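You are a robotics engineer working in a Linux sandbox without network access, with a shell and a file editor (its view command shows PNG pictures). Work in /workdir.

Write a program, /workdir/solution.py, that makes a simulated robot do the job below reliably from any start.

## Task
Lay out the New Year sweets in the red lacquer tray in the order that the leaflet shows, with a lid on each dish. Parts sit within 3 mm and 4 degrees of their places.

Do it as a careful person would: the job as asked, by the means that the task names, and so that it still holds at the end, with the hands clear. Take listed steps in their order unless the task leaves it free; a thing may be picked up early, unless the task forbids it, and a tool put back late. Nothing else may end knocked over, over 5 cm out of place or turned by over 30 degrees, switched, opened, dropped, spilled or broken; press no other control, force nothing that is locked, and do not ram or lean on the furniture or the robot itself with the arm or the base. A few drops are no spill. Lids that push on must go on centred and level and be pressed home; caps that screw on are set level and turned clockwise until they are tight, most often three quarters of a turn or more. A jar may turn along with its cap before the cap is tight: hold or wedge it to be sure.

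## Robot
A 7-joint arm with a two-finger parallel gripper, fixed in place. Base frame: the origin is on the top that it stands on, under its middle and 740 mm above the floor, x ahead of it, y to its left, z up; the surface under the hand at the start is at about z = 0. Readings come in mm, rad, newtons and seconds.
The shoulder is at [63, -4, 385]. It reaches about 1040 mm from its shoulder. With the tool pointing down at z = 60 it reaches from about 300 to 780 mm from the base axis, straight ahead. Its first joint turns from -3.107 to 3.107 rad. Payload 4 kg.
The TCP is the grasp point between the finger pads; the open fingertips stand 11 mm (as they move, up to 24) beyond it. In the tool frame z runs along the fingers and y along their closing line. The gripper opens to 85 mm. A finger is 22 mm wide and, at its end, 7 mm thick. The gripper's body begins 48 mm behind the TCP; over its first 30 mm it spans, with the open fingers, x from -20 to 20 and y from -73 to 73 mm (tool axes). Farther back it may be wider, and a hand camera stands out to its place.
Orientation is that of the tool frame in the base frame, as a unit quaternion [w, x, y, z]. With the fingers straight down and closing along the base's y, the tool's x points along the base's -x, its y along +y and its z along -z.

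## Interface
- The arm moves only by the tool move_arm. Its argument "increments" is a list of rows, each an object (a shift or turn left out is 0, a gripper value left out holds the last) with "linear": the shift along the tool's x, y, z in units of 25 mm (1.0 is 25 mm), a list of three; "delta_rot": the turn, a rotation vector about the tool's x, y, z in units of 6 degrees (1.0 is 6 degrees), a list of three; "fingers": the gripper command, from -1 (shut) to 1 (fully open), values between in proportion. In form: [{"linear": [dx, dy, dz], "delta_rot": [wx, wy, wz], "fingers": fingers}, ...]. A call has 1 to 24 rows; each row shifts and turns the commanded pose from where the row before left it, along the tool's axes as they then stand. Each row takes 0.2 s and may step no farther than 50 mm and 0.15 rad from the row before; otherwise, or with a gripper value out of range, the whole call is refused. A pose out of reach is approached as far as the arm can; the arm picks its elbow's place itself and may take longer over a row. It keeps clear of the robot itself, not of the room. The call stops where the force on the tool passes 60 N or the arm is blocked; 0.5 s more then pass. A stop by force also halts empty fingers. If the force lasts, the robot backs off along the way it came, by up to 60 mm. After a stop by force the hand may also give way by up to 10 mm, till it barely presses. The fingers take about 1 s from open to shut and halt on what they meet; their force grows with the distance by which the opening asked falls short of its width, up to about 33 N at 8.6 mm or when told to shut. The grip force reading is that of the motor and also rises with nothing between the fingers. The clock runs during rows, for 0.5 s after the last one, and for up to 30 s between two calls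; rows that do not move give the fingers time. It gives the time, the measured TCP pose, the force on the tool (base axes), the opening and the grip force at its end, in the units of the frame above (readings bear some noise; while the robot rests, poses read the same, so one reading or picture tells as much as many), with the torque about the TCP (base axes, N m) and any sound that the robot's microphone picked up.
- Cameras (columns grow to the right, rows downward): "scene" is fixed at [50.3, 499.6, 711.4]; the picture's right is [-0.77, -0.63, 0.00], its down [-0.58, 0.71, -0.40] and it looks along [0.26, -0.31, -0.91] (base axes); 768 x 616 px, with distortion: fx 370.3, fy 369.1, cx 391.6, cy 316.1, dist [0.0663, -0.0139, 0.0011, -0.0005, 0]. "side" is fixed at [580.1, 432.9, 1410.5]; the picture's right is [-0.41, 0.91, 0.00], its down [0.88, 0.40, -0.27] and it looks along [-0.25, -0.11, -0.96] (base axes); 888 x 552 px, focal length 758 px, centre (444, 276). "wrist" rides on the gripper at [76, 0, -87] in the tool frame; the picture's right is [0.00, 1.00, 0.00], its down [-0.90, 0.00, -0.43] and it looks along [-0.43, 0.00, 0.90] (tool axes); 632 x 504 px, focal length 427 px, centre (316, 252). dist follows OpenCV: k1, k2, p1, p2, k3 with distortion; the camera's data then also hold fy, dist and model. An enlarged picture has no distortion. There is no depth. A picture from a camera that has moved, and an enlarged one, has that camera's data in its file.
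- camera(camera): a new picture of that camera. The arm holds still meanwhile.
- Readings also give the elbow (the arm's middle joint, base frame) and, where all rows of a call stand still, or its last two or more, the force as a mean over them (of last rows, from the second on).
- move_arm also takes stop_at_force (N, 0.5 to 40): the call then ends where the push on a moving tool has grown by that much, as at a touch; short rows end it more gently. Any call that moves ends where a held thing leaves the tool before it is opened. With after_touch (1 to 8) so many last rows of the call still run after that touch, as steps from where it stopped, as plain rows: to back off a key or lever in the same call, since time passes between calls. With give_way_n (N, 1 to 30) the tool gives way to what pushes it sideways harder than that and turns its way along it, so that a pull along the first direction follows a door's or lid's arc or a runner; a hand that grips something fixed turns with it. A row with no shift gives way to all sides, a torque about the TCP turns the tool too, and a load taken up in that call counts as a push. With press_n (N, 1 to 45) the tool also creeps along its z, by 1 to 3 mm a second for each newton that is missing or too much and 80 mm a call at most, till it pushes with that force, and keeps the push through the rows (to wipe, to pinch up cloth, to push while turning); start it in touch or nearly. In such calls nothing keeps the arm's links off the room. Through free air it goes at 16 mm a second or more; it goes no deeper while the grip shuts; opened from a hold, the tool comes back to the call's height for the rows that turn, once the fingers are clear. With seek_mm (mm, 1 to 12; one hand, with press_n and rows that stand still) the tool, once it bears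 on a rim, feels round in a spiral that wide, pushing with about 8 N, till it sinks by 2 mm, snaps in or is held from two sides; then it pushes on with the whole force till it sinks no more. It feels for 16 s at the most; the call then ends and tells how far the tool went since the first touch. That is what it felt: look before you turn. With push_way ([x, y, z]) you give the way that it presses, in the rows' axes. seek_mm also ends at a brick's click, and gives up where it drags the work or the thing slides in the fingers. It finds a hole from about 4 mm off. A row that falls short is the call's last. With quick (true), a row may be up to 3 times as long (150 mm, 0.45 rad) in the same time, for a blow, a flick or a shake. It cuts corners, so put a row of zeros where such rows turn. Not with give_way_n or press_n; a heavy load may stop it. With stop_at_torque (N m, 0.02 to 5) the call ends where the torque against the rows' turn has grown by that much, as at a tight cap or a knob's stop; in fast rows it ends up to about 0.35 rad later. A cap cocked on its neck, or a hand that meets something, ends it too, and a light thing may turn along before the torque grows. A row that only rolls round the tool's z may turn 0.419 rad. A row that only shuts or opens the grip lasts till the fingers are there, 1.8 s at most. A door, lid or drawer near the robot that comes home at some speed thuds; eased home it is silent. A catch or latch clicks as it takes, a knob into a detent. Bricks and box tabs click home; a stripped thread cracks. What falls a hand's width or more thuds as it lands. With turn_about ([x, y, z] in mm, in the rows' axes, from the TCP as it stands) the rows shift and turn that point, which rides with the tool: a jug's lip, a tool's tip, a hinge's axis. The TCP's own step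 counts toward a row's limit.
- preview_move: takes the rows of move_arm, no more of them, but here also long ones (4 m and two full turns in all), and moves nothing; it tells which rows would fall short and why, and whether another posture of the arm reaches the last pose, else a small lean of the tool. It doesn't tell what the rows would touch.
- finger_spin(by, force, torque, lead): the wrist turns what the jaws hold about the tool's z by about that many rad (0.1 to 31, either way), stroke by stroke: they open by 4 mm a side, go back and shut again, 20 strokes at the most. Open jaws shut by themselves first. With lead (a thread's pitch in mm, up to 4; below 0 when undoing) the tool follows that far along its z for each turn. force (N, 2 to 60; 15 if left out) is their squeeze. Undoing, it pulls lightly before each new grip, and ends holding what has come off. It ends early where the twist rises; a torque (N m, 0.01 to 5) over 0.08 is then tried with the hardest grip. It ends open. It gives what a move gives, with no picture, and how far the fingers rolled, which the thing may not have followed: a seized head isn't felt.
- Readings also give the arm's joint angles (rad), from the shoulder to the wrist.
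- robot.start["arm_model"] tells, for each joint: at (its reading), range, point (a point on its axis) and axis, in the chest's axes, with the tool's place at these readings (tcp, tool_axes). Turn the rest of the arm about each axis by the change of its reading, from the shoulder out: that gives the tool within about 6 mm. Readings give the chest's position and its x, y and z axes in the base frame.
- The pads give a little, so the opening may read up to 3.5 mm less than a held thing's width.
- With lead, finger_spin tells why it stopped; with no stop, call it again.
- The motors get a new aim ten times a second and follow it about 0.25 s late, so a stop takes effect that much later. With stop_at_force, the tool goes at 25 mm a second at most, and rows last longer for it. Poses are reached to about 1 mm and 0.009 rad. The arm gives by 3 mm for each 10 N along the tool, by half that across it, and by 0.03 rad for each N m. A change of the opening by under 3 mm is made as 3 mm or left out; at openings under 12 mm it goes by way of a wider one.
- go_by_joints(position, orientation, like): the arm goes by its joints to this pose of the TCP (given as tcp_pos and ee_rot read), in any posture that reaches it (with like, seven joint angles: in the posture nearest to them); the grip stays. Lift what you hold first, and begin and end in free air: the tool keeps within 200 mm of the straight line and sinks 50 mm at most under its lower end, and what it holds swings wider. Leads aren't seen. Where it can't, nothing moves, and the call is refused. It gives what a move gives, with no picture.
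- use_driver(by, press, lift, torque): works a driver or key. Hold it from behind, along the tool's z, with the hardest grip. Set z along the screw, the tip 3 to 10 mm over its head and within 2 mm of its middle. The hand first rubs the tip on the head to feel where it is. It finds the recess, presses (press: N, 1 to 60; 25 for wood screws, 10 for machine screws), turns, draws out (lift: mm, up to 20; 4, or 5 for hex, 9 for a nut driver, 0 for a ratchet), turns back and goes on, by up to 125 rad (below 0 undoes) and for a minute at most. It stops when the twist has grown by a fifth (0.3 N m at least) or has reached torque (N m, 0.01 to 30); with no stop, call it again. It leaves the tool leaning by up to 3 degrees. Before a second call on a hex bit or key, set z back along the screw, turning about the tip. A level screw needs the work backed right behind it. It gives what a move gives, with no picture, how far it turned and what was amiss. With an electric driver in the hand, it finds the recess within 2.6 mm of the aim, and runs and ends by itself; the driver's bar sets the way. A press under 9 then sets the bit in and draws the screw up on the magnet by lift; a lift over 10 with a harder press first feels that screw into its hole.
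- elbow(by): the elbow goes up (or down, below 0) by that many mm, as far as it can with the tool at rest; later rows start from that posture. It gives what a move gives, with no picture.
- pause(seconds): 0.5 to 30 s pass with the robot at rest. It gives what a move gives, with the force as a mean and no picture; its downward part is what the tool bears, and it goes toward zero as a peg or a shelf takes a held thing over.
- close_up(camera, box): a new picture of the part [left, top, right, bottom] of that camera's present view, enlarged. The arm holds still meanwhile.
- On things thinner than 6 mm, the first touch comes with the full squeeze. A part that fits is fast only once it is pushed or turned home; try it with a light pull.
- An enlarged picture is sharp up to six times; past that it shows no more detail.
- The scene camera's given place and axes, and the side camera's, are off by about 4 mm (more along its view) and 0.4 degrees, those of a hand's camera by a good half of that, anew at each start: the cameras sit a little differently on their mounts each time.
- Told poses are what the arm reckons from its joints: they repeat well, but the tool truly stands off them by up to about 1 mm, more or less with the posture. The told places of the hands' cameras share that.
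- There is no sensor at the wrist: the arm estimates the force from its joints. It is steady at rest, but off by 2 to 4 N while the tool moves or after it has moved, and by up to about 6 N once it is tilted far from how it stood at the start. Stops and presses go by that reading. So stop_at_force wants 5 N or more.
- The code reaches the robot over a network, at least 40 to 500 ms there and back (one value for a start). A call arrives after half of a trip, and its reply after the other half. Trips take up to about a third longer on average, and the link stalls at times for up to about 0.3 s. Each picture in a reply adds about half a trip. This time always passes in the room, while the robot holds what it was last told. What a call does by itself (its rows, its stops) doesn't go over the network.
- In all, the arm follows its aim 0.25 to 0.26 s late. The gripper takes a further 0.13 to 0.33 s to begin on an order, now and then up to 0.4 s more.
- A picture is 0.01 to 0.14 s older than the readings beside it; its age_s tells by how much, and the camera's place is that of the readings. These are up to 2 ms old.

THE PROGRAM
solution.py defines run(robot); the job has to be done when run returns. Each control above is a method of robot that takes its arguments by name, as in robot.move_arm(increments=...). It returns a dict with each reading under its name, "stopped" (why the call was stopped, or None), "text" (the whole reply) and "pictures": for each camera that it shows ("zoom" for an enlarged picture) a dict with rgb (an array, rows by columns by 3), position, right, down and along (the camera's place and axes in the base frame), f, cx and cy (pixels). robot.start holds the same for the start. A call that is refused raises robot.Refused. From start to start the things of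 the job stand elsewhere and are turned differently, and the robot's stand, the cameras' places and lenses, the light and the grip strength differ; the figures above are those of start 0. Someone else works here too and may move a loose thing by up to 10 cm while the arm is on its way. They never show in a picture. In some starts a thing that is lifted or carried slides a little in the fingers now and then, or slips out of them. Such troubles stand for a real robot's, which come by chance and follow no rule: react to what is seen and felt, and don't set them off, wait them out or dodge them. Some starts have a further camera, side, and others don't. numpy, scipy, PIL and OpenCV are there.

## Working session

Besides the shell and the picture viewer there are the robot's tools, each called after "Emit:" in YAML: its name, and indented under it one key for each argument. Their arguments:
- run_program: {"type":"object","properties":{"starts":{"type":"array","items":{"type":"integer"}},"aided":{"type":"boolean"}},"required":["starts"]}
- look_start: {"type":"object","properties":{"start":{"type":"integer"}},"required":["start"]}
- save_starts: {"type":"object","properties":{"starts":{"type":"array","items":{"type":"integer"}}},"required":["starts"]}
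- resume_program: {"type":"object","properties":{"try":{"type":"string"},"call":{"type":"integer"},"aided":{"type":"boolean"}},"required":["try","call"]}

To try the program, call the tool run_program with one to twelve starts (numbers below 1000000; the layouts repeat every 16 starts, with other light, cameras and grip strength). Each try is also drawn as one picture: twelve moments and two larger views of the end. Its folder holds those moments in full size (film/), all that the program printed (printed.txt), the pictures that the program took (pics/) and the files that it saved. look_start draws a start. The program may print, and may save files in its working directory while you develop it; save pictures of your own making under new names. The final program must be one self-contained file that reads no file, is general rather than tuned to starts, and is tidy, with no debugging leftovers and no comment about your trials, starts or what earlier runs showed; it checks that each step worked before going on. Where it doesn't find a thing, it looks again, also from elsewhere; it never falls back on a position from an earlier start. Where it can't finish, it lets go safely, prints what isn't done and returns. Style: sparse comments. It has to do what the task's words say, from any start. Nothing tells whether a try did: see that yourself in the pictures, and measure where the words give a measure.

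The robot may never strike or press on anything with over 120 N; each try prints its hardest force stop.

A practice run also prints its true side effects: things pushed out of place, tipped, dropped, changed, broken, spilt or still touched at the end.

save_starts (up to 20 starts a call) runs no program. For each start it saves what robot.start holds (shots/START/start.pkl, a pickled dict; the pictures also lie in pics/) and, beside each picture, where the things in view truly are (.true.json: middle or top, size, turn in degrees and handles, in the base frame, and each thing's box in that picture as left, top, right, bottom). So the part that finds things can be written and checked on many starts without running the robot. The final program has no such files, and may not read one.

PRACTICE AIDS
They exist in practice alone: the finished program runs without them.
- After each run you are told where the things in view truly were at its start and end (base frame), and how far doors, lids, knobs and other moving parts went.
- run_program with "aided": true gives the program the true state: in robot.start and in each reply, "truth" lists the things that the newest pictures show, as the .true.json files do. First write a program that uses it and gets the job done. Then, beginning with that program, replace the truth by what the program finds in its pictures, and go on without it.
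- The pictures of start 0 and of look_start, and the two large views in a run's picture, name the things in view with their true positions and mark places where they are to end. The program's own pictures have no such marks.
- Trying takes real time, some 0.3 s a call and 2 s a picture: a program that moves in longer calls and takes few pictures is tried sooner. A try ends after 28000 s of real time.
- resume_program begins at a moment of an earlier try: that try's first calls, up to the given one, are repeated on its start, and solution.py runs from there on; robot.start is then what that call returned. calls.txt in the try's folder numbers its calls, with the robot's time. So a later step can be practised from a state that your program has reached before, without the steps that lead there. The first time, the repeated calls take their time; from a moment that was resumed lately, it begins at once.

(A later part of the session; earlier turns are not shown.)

```bash
cd /workdir && cat src/c2_find.py src/d_arm.py
```

```text
# ---------------------------------------------------------------- finding things

# Log red/green and log green/blue of what is in a part, then of its rim.
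TINTS = {"white": (0.14, -0.09, 0.0, -0.02), "orange": (0.49, 0.85, 0.45, 0.44), "green": (-0.17, 0.26, -0.3, 0.23),
         "yellow": (0.09, 0.36, 0.07, 0.65), "blue": (0.68, -0.07, -0.2, -0.36), "cup": (0.05, 0.16, 0.19, 0.75)}
GRAINY = 0.07
TRUG_HEIGHT, LEAFLET_HEIGHT = 90.0, 270.0


@dataclass(eq=False)
class Part:
    name: str
    shape: Shape
    pose: np.ndarray


def traits(shape, pose, views):
    """How grainy the part's top looks, how much its middle stands out, and its tints. Or None if no view shows it."""
    rim = shape.outline[0]
    floor = apply(pose, np.concatenate([rim * (s, s, 1) - (0, 0, 0 if shape is LID else 4) for s in (0.45, 0.55, 0.65)]))
    knob = apply(pose, np.concatenate([circle(r, LID_HEIGHT - 4, 1.5)[0] for r in (3, 5.5)]))
    rows = []
    for view in views:
        seen = view.shows(floor)
        if seen.mean() > 0.5 and view.shows(apply(pose, rim)).mean() > 0.3:
            here, *beside = (view.colours(floor[seen] + d) for d in (0, *3 * pose.T[:2, :3]))
            grain = np.median(sum(np.abs(c - here).sum(1) for c in beside) / (here.sum(1) + 30))
            fill = np.median(here, 0)
            spot = np.abs(view.colours(knob) - fill).sum(1).mean() / (fill.sum() + 30)
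            rows.append([grain, spot, *view.tint_at(floor), *view.tint_at(apply(pose, rim))])
    return np.median(rows, 0) if rows else None


def identify(shape, pose, views, expected=None):
    """The name of the part at this pose, told by its colours and texture, or None if it looks like none."""
    seen = traits(shape, pose, [v for v in views if shape is LID or shape.steepness(apply(inv(pose), v.eye)) > 0.4])
    if seen is None:
        return None
    grain, spot, *tints = seen
    if shape is LID:
        clear = grain < 1.5 * GRAINY and np.abs(tints[:2]).max() < 0.35
        return "lid" if spot > 0.1 and (clear or pose[2, 3] > 14) else None
    misfit = {name: np.linalg.norm(np.subtract(tints, TINTS[name]) * (1, 1, 0.4, 0.4)) - 0.08 * (name == expected)
              for name in (ORDER if shape is DISH else ["cup"])}
    name = min(misfit, key=misfit.get)
    return name if grain > GRAINY and misfit[name] < (0.45 if shape is DISH else 0.28) else None


def showing(views, shape, pose):
    return [v for v in views if v.shows(apply(pose, shape.outline[0])).mean() > 0.45]


def same_spot(a, b):
    apart = (a.pose @ a.shape.middle - b.pose @ b.shape.middle)[:3, 3] * (1, 1, 2)
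    return a.shape is b.shape and np.linalg.norm(apart) < (14 if a.shape is LID else 28)


def find_parts(views, wanted, known):
    """The best sightings of the wanted names, apart from the known parts."""
    sightings = []
    for shape, least in ((DISH, 0.66), (LID, 0.55), (CUP, 0.5)):
        if not any(SHAPES[name] is shape for name in wanted):
            continue
        hints = [f for v in views for f in search(v, shape, BOARD_TOP, v.focus, 0.82 * v.eye[2], 18, 2.0) if f.score > 0.33]
        tried = []
        for hint in sorted(hints, key=lambda f: -f.score):
            near = showing(views, shape, hint.pose)
            if not near or sum(gap(hint.pose, T) < 25 for T in tried) > 2:
                continue
            if any(score > 0.8 and gap(hint.pose, part.pose) < 35 for score, part in sightings):
                continue
            tried.append(hint.pose)
            rough = fit(shape, hint.pose, near, 4, LOOSE)
            if rough.score > 0.3 and identify(shape, rough.pose, near) in wanted:
                level = refine(shape, [hint.pose], near, 2, LEVEL, tries=1)
                fine = best_of([level, refine(shape, [rough.pose], near, 3, LOOSE, tries=2)])
                name = identify(shape, fine.pose, near)
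                if fine.score > least and name in wanted:
                    sightings.append((fine.score + 0.03 * len(near), Part(name, shape, fine.pose)))
    parts = []
    for _, part in sorted(sightings, key=lambda s: -s[0]):
        if sum(p.name == part.name for p in parts) < wanted.count(part.name) and not any(same_spot(part, p) for p in [*parts, *known]):
            parts.append(part)
    return parts


def find_fallen(views, name, spot, guesses, known):
    """The part of this name near the spot, however it lies, apart from the known parts. Or None."""
    shape = SHAPES[name]
    bodies = [(p.shape, p.pose) for p in known]
    hints = [(f, v) for v in views for f in search_tipped(v, shape, spot * (1, 1, 0) + 35 * UP, 120, bodies)]

    def agreement(pose):
        found = [m for m in (v.match(shape, pose, 2.0) for v in views) if m]
        return sum((m.weight * (np.abs(m.miss) < 2.5)).mean() for m in found) / max(len(found), 1)

    tried, starts = [], list(guesses)
    for hint, view in sorted(hints, key=lambda h: -h[0].score):
        unlike = (np.linalg.norm(offset(hint.pose, T) / (10, 10, 10, 0.4, 0.4, 0.4)) > 1 for T, v in tried if v is view)
        if len(tried) < 60 and all(unlike):
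            tried.append((hint.pose, view))
            pose = fit(shape, hint.pose, [view], 3, FREE).pose
            ray = unit(pose[:3, 3] - view.eye)
            starts.append(max((frame(depth * ray) @ pose for depth in range(-36, 37, 6)), key=agreement))
    best, least = None, shape.good - 0.25
    for start in starts:
        found = fit(shape, start, views, 3, FREE)
        part, seen_as = Part(name, shape, found.pose), identify(shape, found.pose, views)
        score = found.score + 0.1 * (seen_as == name)
        if score > least and seen_as in (name, None) and len(showing(views, shape, found.pose)) > 1:
            if -8 < apply(found.pose, shape.body)[:, 2].min() < 80 and not any(same_spot(part, p) for p in known):
                best, least = part, score
    return best


def open_end_up(shape, pose, views):
    """The pose of a dish or cup, or its upside-down twin: the one that has the sweets at its top."""
    ends = [(T, v) for T in (pose, pose @ shape.flip) for v in views if traits(shape, T, [v]) is not None]
    pose, view = max(ends, key=lambda end: shape.steepness(apply(inv(end[0]), end[1].eye)), default=(pose, None))
    return pose if view is None or traits(shape, pose, [view])[0] > GRAINY else pose @ shape.flip


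def triangulate(views):
    """Points in space of the features that neighbouring views share."""
    sift, points = cv2.SIFT_create(), [np.zeros((0, 3))]
    features = [sift.detectAndCompute(cv2.cvtColor(v.rgb, cv2.COLOR_RGB2GRAY), v.free) for v in views]
    for a, b, (keys_a, marks_a), (keys_b, marks_b) in zip(views, views[1:], features, features[1:]):
        if min(len(keys_a), len(keys_b)) < 2:
            continue
        pairs = [m for m, n in cv2.BFMatcher().knnMatch(marks_a, marks_b, k=2) if m.distance < 0.85 * n.distance]
        if pairs:
            u = a.rays(np.array([keys_a[m.queryIdx].pt for m in pairs]))
            w = b.rays(np.array([keys_b[m.trainIdx].pt for m in pairs]))
            normal = np.cross(u, w)
            along = (np.cross(b.eye - a.eye, w) * normal).sum(1) / ((normal ** 2).sum(1) + 1e-9)
            points.append((a.eye + u * along[:, None])[np.abs(unit(normal) @ (b.eye - a.eye)) < 2.5])
    return np.concatenate(points)


def find_leaflet(views):
    """The leaning leaflet: a frame on its lower edge with x to the back, its half width and its slope. Or None."""
    points = triangulate(views)
    points = points[(points[:, 2] > 45) & (points[:, 2] < LEAFLET_HEIGHT)]
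    if len(points) < 15:
        return None
    chance, best = np.random.default_rng(0), np.zeros(len(points), bool)
    for a, b, c in points[chance.integers(len(points), size=(2000, 3))]:
        normal = unit(np.cross(b - a, c - a))
        on = np.abs((points - a) @ normal) < 3
        if 0.35 < abs(normal[2]) < 0.8 and on.sum() > best.sum():
            best = on
    if best.sum() < 15:
        return None
    points = points[best]
    middle = points.mean(0)
    normal = np.linalg.svd(points - middle, full_matrices=False)[2][2]
    back = heading(bearing(-normal * np.sign(normal[2])))
    slope = np.hypot(*normal[:2]) / abs(normal[2])
    foot = frame(middle - middle[2] * (UP + back / slope)) @ spin(bearing(back))
    low, high = np.percentile(apply(inv(foot), points)[:, 1], (1, 99))
    return foot @ frame((0, (low + high) / 2, 0)), max(215, (high - low) / 2 + 30), slope


PITCH = 3.0
GRID = np.dstack(np.meshgrid(np.arange(-300, 950, PITCH), np.arange(-900, 950, PITCH), [0.0], indexing="ij"))


def cells(points):
    return np.clip(np.round((points[..., :2] - GRID[0, 0, :2]) / PITCH).astype(np.int32), 0, np.int32(GRID.shape[:2]) - 1)


def find_trug(views):
    """Where on the grid something large and blue stands."""
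    blue, other = np.zeros((2, *GRID.shape[:2]), bool)
    for view in views:
        uv = view.project(GRID + (TRUG_HEIGHT - 4) * UP)
        seen, bluish = lookup(view.free, uv) > 0, (tint(lookup(view.image, uv)) - view.cast).sum(2) < -0.4
        blue |= seen & bluish
        other |= seen & ~bluish
    labels, count = ndimage.label(blue & ~other)
    large = np.isin(labels, 1 + np.flatnonzero(np.bincount(labels.ravel(), minlength=count + 1)[1:] * PITCH ** 2 > 4000))
    return cv2.morphologyEx(large.astype(np.uint8), cv2.MORPH_CLOSE, np.ones((41, 41), np.uint8)) > 0


def fixed_heights(leaflet, trug):
    """Heights over the grid of all that is not to be handled, with room round the robot's own stand."""
    x, y = GRID[..., 0], GRID[..., 1]
    heights = np.maximum(TRUG_HEIGHT * trug, 115.0 * ((x < 115) & (x > -115) & (y > -165) & (y < 225)))
    heights[(np.hypot(x - 60, y) < 70) | (np.hypot(x + 57, y - 160) < 60)] = 600
    if leaflet:
        foot, half, slope = leaflet
        back, side, _ = apply(inv(foot), GRID).transpose(2, 0, 1)
        heights = np.maximum(heights, back * slope * (back * slope < LEAFLET_HEIGHT + 10) * (np.abs(side) < half))
    return heights.astype(np.float32)


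# ---------------------------------------------------------------- the arm

SHOULDER = np.array([60.0, 0.0, 385.0])
UPPER_ARM, FOREARM, WRIST_BACK = 420.0, 314.0, 309.5
NEAREST, FARTHEST = 251.0, 729.0
LOOK_DOWN = 0.445
FELL_SHORT = "the arm fell short"


def tool_pose(pos, psi, lean=0.0):
    """Fingers down with the camera's side towards psi + pi; a positive lean lifts the camera's side."""
    return frame(pos) @ spin(psi) @ frame(turn=(0, lean, 0)) @ DOWN


def wrist(T):
    return T[:3, 3] - WRIST_BACK * T[:3, 2] - SHOULDER


def split(T):
    """A tool pose's turn about the vertical, and its lean after that turn as a rotation vector."""
    upright = T @ DOWN
    psi = yaw(upright)
    return psi, rotvec(spin(-psi) @ upright)


def roll(T):
    """Roughly the last joint's angle at this pose."""
    return wrap(yaw(T @ DOWN) - bearing(wrist(T)) + np.pi)


def reach_limits(height):
    """Least and greatest level distance of the wrist from the shoulder; the upper arm always leans forward."""
    def across(radius, dz):
        return np.sqrt(max(radius ** 2 - dz ** 2, 0))
    return max(across(NEAREST, height), 95 + across(FOREARM, 408 - height)), across(FARTHEST, height)


def reach_margin(T):
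    w = wrist(T)
    least, most = reach_limits(w[2])
    return min(np.hypot(*w[:2]) - least, most - np.hypot(*w[:2]))


def wrist_bend(T):
    """The angle between the tool and the forearm; where it vanishes, the wrist's joints drift."""
    w = wrist(T)
    span = np.linalg.norm(w)
    slope = np.arcsin(w[2] / span) - np.arccos(np.clip((FOREARM ** 2 + span ** 2 - UPPER_ARM ** 2) / (2 * FOREARM * span), -1, 1))
    return np.arccos(np.clip((np.cos(slope) * heading(bearing(w)) + np.sin(slope) * UP) @ T[:3, 2], -1, 1))


def within_reach(T):
    """T, shifted level as far as the arm's range needs."""
    w = wrist(T)
    level = np.hypot(*w[:2])
    return frame(heading(bearing(w)) * (np.clip(level, *reach_limits(w[2])) - level)) @ T


class Arm:
    def __init__(self, robot):
        self.robot = robot
        self.reply = robot.start
        self.aim = self.pose
        self.opening = 85.0

    @property
    def pose(self):
        w, x, y, z = self.reply["ee_rot"]
        return frame(self.reply["tcp_pos"], Rotation.from_quat([x, y, z, w]).as_rotvec())

    @property
    def width(self):
        return self.reply["width"]

    def follow(self, poses, **options):
        """Runs through the poses, one a row. Returns why it stopped early, or None."""
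        for first in range(0, len(poses), 24):
            rows, at = [], self.aim
            for T in poses[first:first + 24]:
                step = inv(at) @ T
                rows.append({"linear": (step[:3, 3] / 25).tolist(),
                             "delta_rot": (rotvec(step) / np.radians(6)).tolist(),
                             "fingers": self.opening / 42.5 - 1})
                at = T
            self.reply = self.robot.move_arm(increments=rows, **options)
            # The joints stop a little off their aim; the next move makes up for most of that.
            miss = offset(at, self.pose)
            self.aim = stepped(at, miss * [0.8, 0.8, 0.8, 0.4, 0.4, 0.4])
            short = np.linalg.norm(miss[:3]) > 8 or np.linalg.norm(miss[3:]) > 0.06
            if self.reply["stopped"] or short:
                self.aim = self.pose
                return self.reply["stopped"] or FELL_SHORT
        return None

    def path(self, start, goal, bulge=None):
        """Poses on a straight way, or on an arc round the shoulder that swerves by bulge and suits the last joint."""
        (psi0, lean0), (psi1, lean1) = split(start), split(goal)
        joint = self.reply["joint angles"][6]
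        now = joint + wrap(roll(start) - joint)
        swing = bearing(wrist(goal)) - bearing(wrist(start))
        turn = wrap(psi1 - psi0)
        if bulge is not None and abs(now + turn - swing) > np.pi + 0.15:
            turn -= 2 * np.pi * np.sign(now + turn - swing)

        def at(s):
            pos = start[:3, 3] + s * (goal[:3, 3] - start[:3, 3])
            if bulge is not None:
                a, b = start[:3, 3] - SHOULDER, goal[:3, 3] - SHOULDER
                radius = (1 - s) * np.hypot(*a[:2]) + s * np.hypot(*b[:2])
                aside = bulge * np.sqrt(4 * s * (1 - s)) * heading(bearing(b - a) + np.pi / 2)
                pos[:2] = (SHOULDER + radius * heading((1 - s) * bearing(a) + s * bearing(b)) + aside)[:2]
            return frame(pos) @ spin(psi0 + s * turn) @ frame(turn=lean0 + s * (lean1 - lean0)) @ DOWN
        return [within_reach(at(s)) for s in np.linspace(0, 1, 41)[1:]]

    def glide(self, poses, speed, **options):
        """Runs along a dense chain of poses at up to speed mm a row, starting and ending gently."""
        poses = [self.aim] + list(poses)
        steps = np.array([offset(a, b) for a, b in zip(poses, poses[1:])])
        cost = np.maximum(np.linalg.norm(steps[:, :3], axis=1) / speed, np.linalg.norm(steps[:, 3:], axis=1) / 0.14)
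        total = np.r_[0, np.cumsum(cost + 1e-9)]
        pace = np.ones(int(total[-1]) + 2)
        pace[[0, -1]] = 0.5
        rows = []
        for s in np.cumsum(pace) / pace.sum() * total[-1]:
            k = min(np.searchsorted(total, s) - 1, len(steps) - 1)
            rows.append(stepped(poses[k], steps[k] * (s - total[k]) / (total[k + 1] - total[k])))
        return self.follow(rows, **options)

    def move(self, goal, speed=40.0, **options):
        return self.glide(self.path(self.aim, goal), speed, **options)

    @property
    def twist(self):
        """How far the arm's joints are turned out of its upright plane."""
        return max(abs(self.reply["joint angles"][k]) for k in (2, 4))

    def lift_elbow(self):
        if self.twist > (0.4 if abs(self.reply["joint angles"][6]) < 2.5 else 1.3):
            with suppress(self.robot.Refused):
                self.reply = self.robot.elbow(by=300)

    def untangle(self):
        """Brings a twisted arm back to its usual posture, high up and well away from the robot."""
        self.lift_elbow()
        if self.twist > 1.3:
            self.move(within_reach(raised(self.aim, max(0, 380 - self.aim[2, 3]))))
            way = np.clip(bearing(self.pose[:3, 3] - SHOULDER), -1.2, 0.8)
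            T = tool_pose(SHOULDER + 430 * heading(way), way + np.pi)
            x, y, z, w = Rotation.from_matrix(T[:3, :3]).as_quat()
            with suppress(self.robot.Refused):
                self.reply = self.robot.go_by_joints(position=T[:3, 3].tolist(), orientation=[w, x, y, z],
                                                     like=[way, 0.3, 0, 1.6, 0, 1.2, 0])
            self.aim = self.pose

    def grip(self, opening):
        self.opening = float(np.clip(opening, 0, 85))
        self.follow([self.aim])
```

```bash
cd /workdir && cat src/e_plan.py && sed -n 1,280p src/f_job.py
```

```text
# ---------------------------------------------------------------- choosing grasps and ways

class Grasp:
    """A way to take a part: the width between the pads, the play on each side and the holds that go with it.

    A hold is a tool pose in the part's frame. Unless the grasp is final, it only serves to put the part by.
    """

    def __init__(self, width, play, depth, cost, tips, final=True):
        """tips are tool poses at the fingertips, which go this deep along the part."""
        self.width, self.opening, self.depth, self.final = width, width + 2 * play, depth, final
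        self.holds = np.array(tips) @ frame(-fingertip(width) * UP)
        self.costs = cost + final * 6 * np.arccos(np.minimum(1, -self.holds[:, 2, 2]))

    def filled(self, width):
        """Whether the fingers hold the part when they stand this far apart."""
        return abs(width + 0.5 - self.width) < min(3.5, 0.55 * self.width)

    def drawn_back(self, hold, clearance):
        """The hold drawn back till the fingertips are this far clear of the part."""
        back = frame((self.depth + clearance) * UP)
        return back @ hold if self.final else hold @ inv(back)


ROUND, ACROSS = tuple(np.arange(24) * np.pi / 12), (-np.pi / 2, np.pi / 2)
LEANS = np.linspace(-0.5, 0.5, 21)


def from_above(tips, turns, rise=4.0, skews=(0.0,)):
    return [tool_pose(tips + rise * abs(np.sin(lean)) * UP, psi, lean) @ frame(turn=(skew, 0, 0))
            for psi, lean, skew in product(turns, LEANS, skews)]


def clamp(shape, thickness):
    """The grasp across top and underside, from the edge."""
    tips, out = [], normals(shape.walls)
    for a, side in product(ROUND, (-1, 1)):
        reach = ((out * shape.walls).sum(1) / np.maximum(out @ heading(a)[:2], 1e-6)).min()
        tips.append(frame((reach - 16) * heading(a) + thickness / 2 * UP) @ spin(a + side * np.pi / 2)
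                    @ frame(turn=(side * np.pi / 2, 0, 0)) @ DOWN)
    return Grasp(thickness, 7.0, 16, [0.05 * np.hypot(*T[:2, 3]) for T in tips], tips, False)


# A dish with no room round it is taken by one wall, above its sweets; one that leans away may be taken askew.
GRASPS = {"dish": [Grasp(DISH_WIDTH, 5.5, 13, 0, from_above((0, 0, 21), ACROSS)),
                   Grasp(3.4, 6.0, 7.5, 7, from_above((-27.0, 0, 26.5), ACROSS)),
                   Grasp(4.2, 6.0, 7.5, 8, from_above((26.8, 0, 26.5), ACROSS)),
                   Grasp(DISH_WIDTH + 2.5, 6.0, 24, 8, from_above((0, 0, 17), ACROSS, skews=(-0.25, 0.25)), False),
                   Grasp(DISH_WIDTH, 5.5, 20, 8, DISH.flip @ from_above((0, 0, 19), ACROSS), False),
                   clamp(DISH, DISH_HEIGHT)],
          "cup": [Grasp(2 * CUP_RADIUS, 7.0, 20, 0, from_above((0, 0, 42), ROUND)),
                  Grasp(2 * CUP_RADIUS, 6.0, 11, 5, from_above((0, 0, 51), ROUND)),
                  Grasp(2 * CUP_RADIUS, 7.0, 32, 8, CUP.flip @ from_above((0, 0, 34), ROUND), False),
                  clamp(CUP, CUP_HEIGHT)],
          "lid": [Grasp(2 * KNOB_RADIUS, 8.0, 12.3, 0, from_above((0, 0, LID_PLATE + 3.5), ROUND, 9.0)),
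                  clamp(LID, LID_PLATE)]}
# The most that the tool leans to put a part down; a part that is still tilted then drops onto its underside.
STEEPEST = 0.95
# Points on the camera's lines of sight to a held part, in the tool frame.
SIGHT = np.array([CAMERA[:3, 3] * (1 - s) + np.multiply((x, y, 20), s)
                  for x, y, s in product((0, 25, 50), (-40, 0, 40), (0.2, 0.35, 0.5, 0.65))])


def hand_points(width):
    """Points on the fingers, the gripper, its camera and the wrist, in the tool frame."""
    body = list(product((-22, 22), (-45, 45), (-48, -80)))
    camera = list(product((55, 104), (-24, 24), (-74, -122)))
    blocks = finger_blocks(width) + [np.array(body), np.array(camera)]
    points = [np.unique((b[:, None] + b).reshape(-1, 3) / 2, axis=0) for b in blocks]
    return np.concatenate(points + [circle(r, z, 20)[0] for r, z in ((45, -85), (48, -135), (80, -190), (55, -250), (55, -310))])


def cover(points, value=1.0):
    """The grid with this value all over the outline of the points."""
    blank = np.zeros(GRID.shape[:2], np.float32)
    return cv2.fillConvexPoly(blank, cv2.convexHull(cells(points)[:, ::-1].copy()), float(value))


def spread_out(poses, points):
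    """The grid cells and heights of these tool points, for each of the tool poses."""
    poses = np.array(poses)
    world = points @ poses[:, :3, :3].transpose(0, 2, 1) + poses[:, None, :3, 3]
    return tuple(cells(world).transpose(2, 0, 1)), world[..., 2]


class Relief:
    """A height map, widened by several margins."""

    def __init__(self, heights):
        self.heights, self.levels = heights, []
        for margin, weight in ((0, 12.0), (6, 2.0), (12, 0.6), (21, 0.2)):
            size = 2 * int(margin / PITCH) + 1
            wide = cv2.dilate(heights, cv2.getStructuringElement(cv2.MORPH_ELLIPSE, (size, size)))
            self.levels.append((np.where(wide > 0, wide + margin, BOARD_TOP - 2 - margin), weight))

    def crowding(self, poses, points):
        """How badly these tool points come near things, for each of the tool poses."""
        where, z = spread_out(poses, points)
        return sum(weight * np.sqrt((z < level[where]).sum(1)) for level, weight in self.levels)

    def overflight(self, poses, points, ground):
        """Over how long a stretch of the way these tool points are above things, or beyond the known ground."""
        where, _ = spread_out(poses, points)
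        risk = np.minimum(1, 5 * (self.heights[where] > 0).mean(1)) + 4 * (1 - ground[where]).mean(1)
        return sum(r * gap(a, b) for r, a, b in zip(risk, poses, poses[1:]))


def strain(T):
    """How near the arm comes to the end of its reach or of its wrist's joints at this pose."""
    margin, lean = min(reach_margin(T), reach_margin(raised(T, 40))), tilt(T @ DOWN)
    cost = 0.12 * max(0, 20 - margin) + 4 * max(0, -margin) + 3 * max(0, abs(roll(T)) - 2.5)
    if lean > 0.6:
        outward = T[:3, 2] @ heading(bearing(wrist(T)))
        cost += 25 * (lean - 0.6) + 20 * max(0, abs(wrist_bend(T) - 1.2) - 0.6) + 10 * max(0, outward - 0.3) + 2 * abs(roll(T))
    return cost


# ---------------------------------------------------------------- the job

SEATS = ORDER + ("cup",) + tuple(f"lid on {name}" for name in ORDER)
# Least heights of the empty hand and of a carried part on the way.
ROAM, CARRY = 90.0, 58.0
TOUCH = 7.0
DETOUR = 12.0
# How far something may be from where it is expected: in x, y, z and about them.
ROUGH, FINE = (2, 2, 1.0, 1e-4, 1e-4, 0.02), (0.4, 0.4, 0.3, 1e-4, 1e-4, 0.005)
UNMOVED = (0.3, 0.3, 0.3, 0.005, 0.005, 0.006)


class Slipped(Trouble):
    """A part left the fingers."""


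class TrayMoved(Trouble):
    """The tray has to be found anew."""


def label(name):
    return f"{name} dish" if name.split()[-1] in ORDER else name


def kind(seat):
    return seat.split()[0]


def standing_off(T):
    """The tool drawn back from T to where the camera sees well what is between the fingers there."""
    return within_reach(T @ frame((-30, 0, -95)))


class Job:
    def __init__(self, robot):
        self.robot, self.arm = robot, Arm(robot)
        self.mount = np.eye(4)
        self.fixed = fixed_heights(None, np.zeros(GRID.shape[:2], bool))
        self.tray, self.tray_found, self.ground = None, False, 0
        self.loose, self.seated, self.last_seen, self.gone = [], {}, {}, Counter()
        self.target = self.held = self.grasp = self.in_hand = self.origin = None
        self.failures, self.failed_holds = Counter(), []

    # ---- looking and getting about

    def look(self):
        return View(self.robot.camera(camera="wrist")["pictures"]["wrist"], self.arm.width, self.mount)

    @property
    def parts(self):
        return self.loose + list(self.seated.values())

    def relief(self, *without):
        heights = self.fixed
        things = [(TRAY, self.tray)] if self.tray is not None else []
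        for shape, pose in things + [(p.shape, p.pose) for p in self.parts if p not in (*without, self.held)]:
            for points in [shape.body] + [circle(KNOB_RADIUS, LID_HEIGHT)[0]] * (shape is LID):
                heights = np.maximum(heights, cover(apply(pose, points), apply(pose, points)[:, 2].max()))
        return Relief(heights)

    def must(self, stopped):
        if self.held and self.arm.width < max(1.0, self.grasp.width - 6):
            raise Slipped(f"the {label(self.held.name)} slipped out of the fingers")
        if stopped:
            raise Trouble(stopped)

    def route(self, goal):
        """The clearest way to above the goal, and where it begins; what is held stays low and over bare ground."""
        arm, relief, points = self.arm, self.relief(), hand_points(self.arm.width)
        if self.held:
            load = apply(self.in_hand, self.held.shape.body)
            points = np.r_[points, load]
        lowest = (CARRY if self.held else ROAM) - min((points @ T[2, :3]).min() for T in (arm.aim, goal))
        if gap(arm.aim, goal) < 70 and np.linalg.norm(offset(arm.aim, goal)[3:]) < 0.3:
            lowest = max(arm.aim[2, 3], goal[2, 3])
        ways = []
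        for rise, bulge in product((0, 12, 28, 50, 90, 180), (0, 40, -40, 80, -80, 120, -120)):
            ends = [within_reach(raised(T, max(0, lowest + rise - T[2, 3]))) for T in (arm.aim, goal)]
            way = arm.path(*ends, bulge)
            crowding = relief.crowding(way, points)
            cost = (crowding + crowding ** 2 / 4).mean() + 0.003 * rise + 0.002 * abs(bulge)
            if self.held:
                cost += 0.012 * rise + 0.006 * relief.overflight(way, load, self.ground)
            ways.append((cost, ends[0], way))
        return min(ways, key=lambda w: w[0])[1:]

    def travel(self, goal):
        """Goes up, across and down to the goal."""
        arm = self.arm
        for _ in range(3):
            above, way = self.route(goal)
            if above[2, 3] > arm.aim[2, 3] + 2:
                self.must(arm.move(above, 20 if self.held else 40))
            stopped = arm.glide(way, 25 if self.held else 45)
            arm.lift_elbow()
            if stopped != FELL_SHORT:
                break
        self.must(stopped)
        if way[-1][2, 3] > goal[2, 3] + 2:
            self.must(arm.move(goal, 12, stop_at_force=15))

    def look_at(self, spot, distance, psi, lean=0.0):
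        """A picture of the spot, from higher up where the hand would come near something."""
        T = tool_pose((0, 0, 0), psi, lean)
        T = frame(spot - apply(T @ CAMERA, distance * UP)) @ T
        goals = [within_reach(raised(T, rise)) for rise in range(0, 241, 20)]
        self.travel(goals[np.argmin(self.relief().crowding(goals, hand_points(self.arm.width)))])
        return self.look()

    def look_from_all_sides(self, spot, distance):
        self.arm.untangle()
        self.arm.opening = 85.0
        turns = np.copysign(2.0, roll(self.arm.aim)) * np.array([1, 0, -1])
        return [self.look_at(spot, distance, bearing(SHOULDER - spot) + turn) for turn in turns]

    # ---- finding the tray and the parts

    def shift_tray(self, pose):
        for part in self.seated.values():
            part.pose = pose @ inv(self.tray) @ part.pose
        self.tray = pose

    def blockers(self, part):
        """The parts in the tray that may hide some of this one."""
        return [(p.shape, p.pose) for p in self.seated.values()
                if p is not part and p.shape is not LID and not (part and part.shape is LID and p.shape is DISH)]

    def find_tray(self, views):
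        """The tray's pose, with its slots numbered as before if it has been seen before."""
        hints = [f for v in views for f in search(v, TRAY, 0, v.focus, 0.7 * v.eye[2], 1, 3.0)]
        hint = best_of(hints)
        if hint.score < 0.36:
            return None
        near = showing(views, TRAY, hint.pose)
        pose = fit(TRAY, hint.pose, near, 4, (30, 30, 0.3, 1e-4, 1e-4, 0.5)).pose
        if self.tray is None:
            return pose

        def likeness(T):
            dishes = [p for p in self.seated.values() if p.shape is DISH]
            named = sum(identify(DISH, T @ inv(self.tray) @ p.pose, near) == p.name for p in dishes)
            return named - 0.2 * abs(wrap(yaw(T) - yaw(self.tray)))
        return max((pose @ spin(k * FIFTH) for k in range(5)), key=likeness)

    def calibrate(self):
        views, mount = self.look_from_all_sides(self.tray[:3, 3] + 35 * UP, 235), np.eye(4)
        for view in views:
            view.calibrate(mount)
        found = calibrate(self.tray, views, mount)
        if found.score < 0.55:
            self.tray = None
            raise TrayMoved("the tray is not where it was seen")
        self.mount, self.tray = mount, levelled(found.pose)

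    def wanted(self):
        return [kind(seat) for seat in SEATS if seat not in self.seated]

    def missing(self):
        return list(Counter(self.wanted()) - Counter(p.name for p in self.loose) - self.gone)

    def note_parts(self, views):
        """Takes over the parts that the views show; the others keep their last known places."""
        wanted = self.wanted()
        found = find_parts(views, wanted, self.seated.values())
        kept = [p for p in self.loose if not any(f.name == p.name and gap(f.pose, p.pose) < 30 for f in found)]
        self.loose = []
        for part in found + kept:
            if sum(p.name == part.name for p in self.loose) < wanted.count(part.name):
                self.loose.append(part)

    def survey(self):
        """Looks over the whole table, from further places as long as something is missing."""
        self.arm.grip(85)
        self.must(self.arm.move(within_reach(raised(self.arm.aim, max(0, 375 - self.arm.aim[2, 3])))))
        views, tray = [], None
        for radius, height, count in ((450, 530, 13), (570, 420, 12), (380, 400, 10)):
            bearings = np.linspace(1.45, -1.55, count)[::1 if bearing(wrist(self.arm.aim)) > 0 else -1]
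            views += [self.look_at(SHOULDER * (1, 1, 0) + radius * heading(b), height, b - np.pi / 2, LOOK_DOWN) for b in bearings]
            tray = self.find_tray(views)
            if tray is None:
                continue
            if self.tray is None:
                self.tray = tray
                self.calibrate()
                for view in views:
                    view.calibrate(self.mount)
                leaflet = find_leaflet(views)
                self.fixed = fixed_heights(leaflet, find_trug(views))
                front = yaw(leaflet[0]) + np.pi if leaflet else bearing(SHOULDER - self.tray[:3, 3])
                self.tray = self.tray @ spin(np.round(wrap(front - yaw(self.tray)) / FIFTH) * FIFTH)
            else:
                self.shift_tray(tray)
            self.note_parts(views)
            if not self.missing() or self.last_seen:
                break
        if tray is None:
            raise TrayMoved("the tray is not to be seen")
        self.ground = np.maximum(self.ground, cover(GRID[self.relief().heights > 0]))
        self.tray_found = True

    def doubt(self, part):
        """Marks the part as one that has to be looked for."""
        self.loose = [p for p in self.loose if p is not part]
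        self.last_seen[part.name] = part.pose

    def seek(self, name):
        """Looks for a part round its last place, then ever farther off. Gives it up if it is nowhere."""
        last = self.last_seen.get(name, self.tray)
        spots = GRID[ndimage.maximum_filter(self.ground, 61) * (self.fixed < 100) > 0]
        out = (spots - SHOULDER).T
        spots = spots[(np.abs(np.hypot(*out[:2]) - 470) < 270) & (np.abs(bearing(out) + 0.15) < 1.65)]
        guesses = [last] + [self.place_of(s) for s in self.open_seats() if kind(s) == name]
        spot = last[:3, 3] * (1, 1, 0)
        while True:
            views = self.look_from_all_sides(spot + 30 * UP, 330)
            self.note_parts(views)
            if name not in self.missing():
                return
            part = find_fallen(views, name, spot, guesses, self.parts + [Part("tray", TRAY, self.tray)])
            if part:
                break
            spots = spots[np.abs(spots - spot).max(1) > 170]
            if not len(spots):
                self.gone[name] += 1
                return
            spot = spots[np.linalg.norm(spots - last[:3, 3], axis=1).argmin()]
        self.loose.append(part)
        if part.shape is not LID:
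            if abs(part.pose[2, 2]) < 0.7:
                middle, axis = (part.pose @ part.shape.middle)[:3, 3], bearing(part.pose[:3, 2])
                views += [self.look_at(middle, 280, axis + turn, -0.35) for turn in (0, np.pi)]
            part.pose = open_end_up(part.shape, part.pose, views)

    # ---- choosing what to take, and how

    def dish_under(self, seat):
        return self.seated[seat.split()[-1]] if kind(seat) == "lid" else None

    def place_of(self, seat):
        if seat in ORDER:
            return self.tray @ spin(ORDER.index(seat) * FIFTH) @ frame((SLOT_RADIUS, 0, TRAY_FLOOR))
        if seat == "cup":
            return self.tray @ frame(TRAY_FLOOR * UP)
        return raised(self.dish_under(seat).pose, DISH_HEIGHT - LID_LIP)

    def awkwardness(self, grasp, tools, *without):
        where, z = spread_out(tools, SIGHT)
        hidden = np.sqrt((z < self.fixed[where]).sum(1))
        return self.relief(*without).crowding(tools, hand_points(grasp.opening)) + hidden + [strain(T) for T in tools]

    def setting_costs(self, grasp, seat, parts):
        if not grasp.final:
            return np.full(len(grasp.holds), np.inf)
        costs = self.awkwardness(grasp, self.place_of(seat) @ grasp.holds, self.dish_under(seat), *parts)
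        if seat == "cup":
            costs = np.tile(costs.reshape(len(ROUND), -1).min(0), len(ROUND))
        return costs + grasp.costs

    def taking_costs(self, grasp, part):
        costs = self.awkwardness(grasp, part.pose @ grasp.holds, part)
        for where, hold in (failed[1:] for failed in self.failed_holds if failed[0] is grasp):
            if gap(part.pose, where) < 20:
                costs += [5 * (np.linalg.norm(offset(hold, T)[3:]) < 0.25) for T in grasp.holds]
        # A lid that lies on top of something goes first.
        return costs - (part.shape is LID) * 0.5 * max(0, part.pose[2, 3] - 12)

    def plan(self, parts, seats):
        """The next of these parts, such that the others can be done too: its seat, its grasp and its hold.

        Also tells whether the part has to be put by and taken anew, as no hold suits both ends of the way.
        """
        grasps = GRASPS[parts[0].shape.name]
        choices = [(grasp, hold) for grasp in grasps for hold in grasp.holds]
        taking = np.array([np.concatenate([self.taking_costs(g, part) for g in grasps]) for part in parts])
        direct = np.array([np.concatenate([self.setting_costs(g, seat, parts) for g in grasps]) for seat in seats])
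        detour = direct.min(1, keepdims=True) + DETOUR + np.concatenate([g.costs for g in grasps])
        costs = taking[:, None] + np.minimum(direct, detour)
        i, j = min(zip(*linear_sum_assignment(costs.min(2))), key=lambda pair: costs[pair].min())
```

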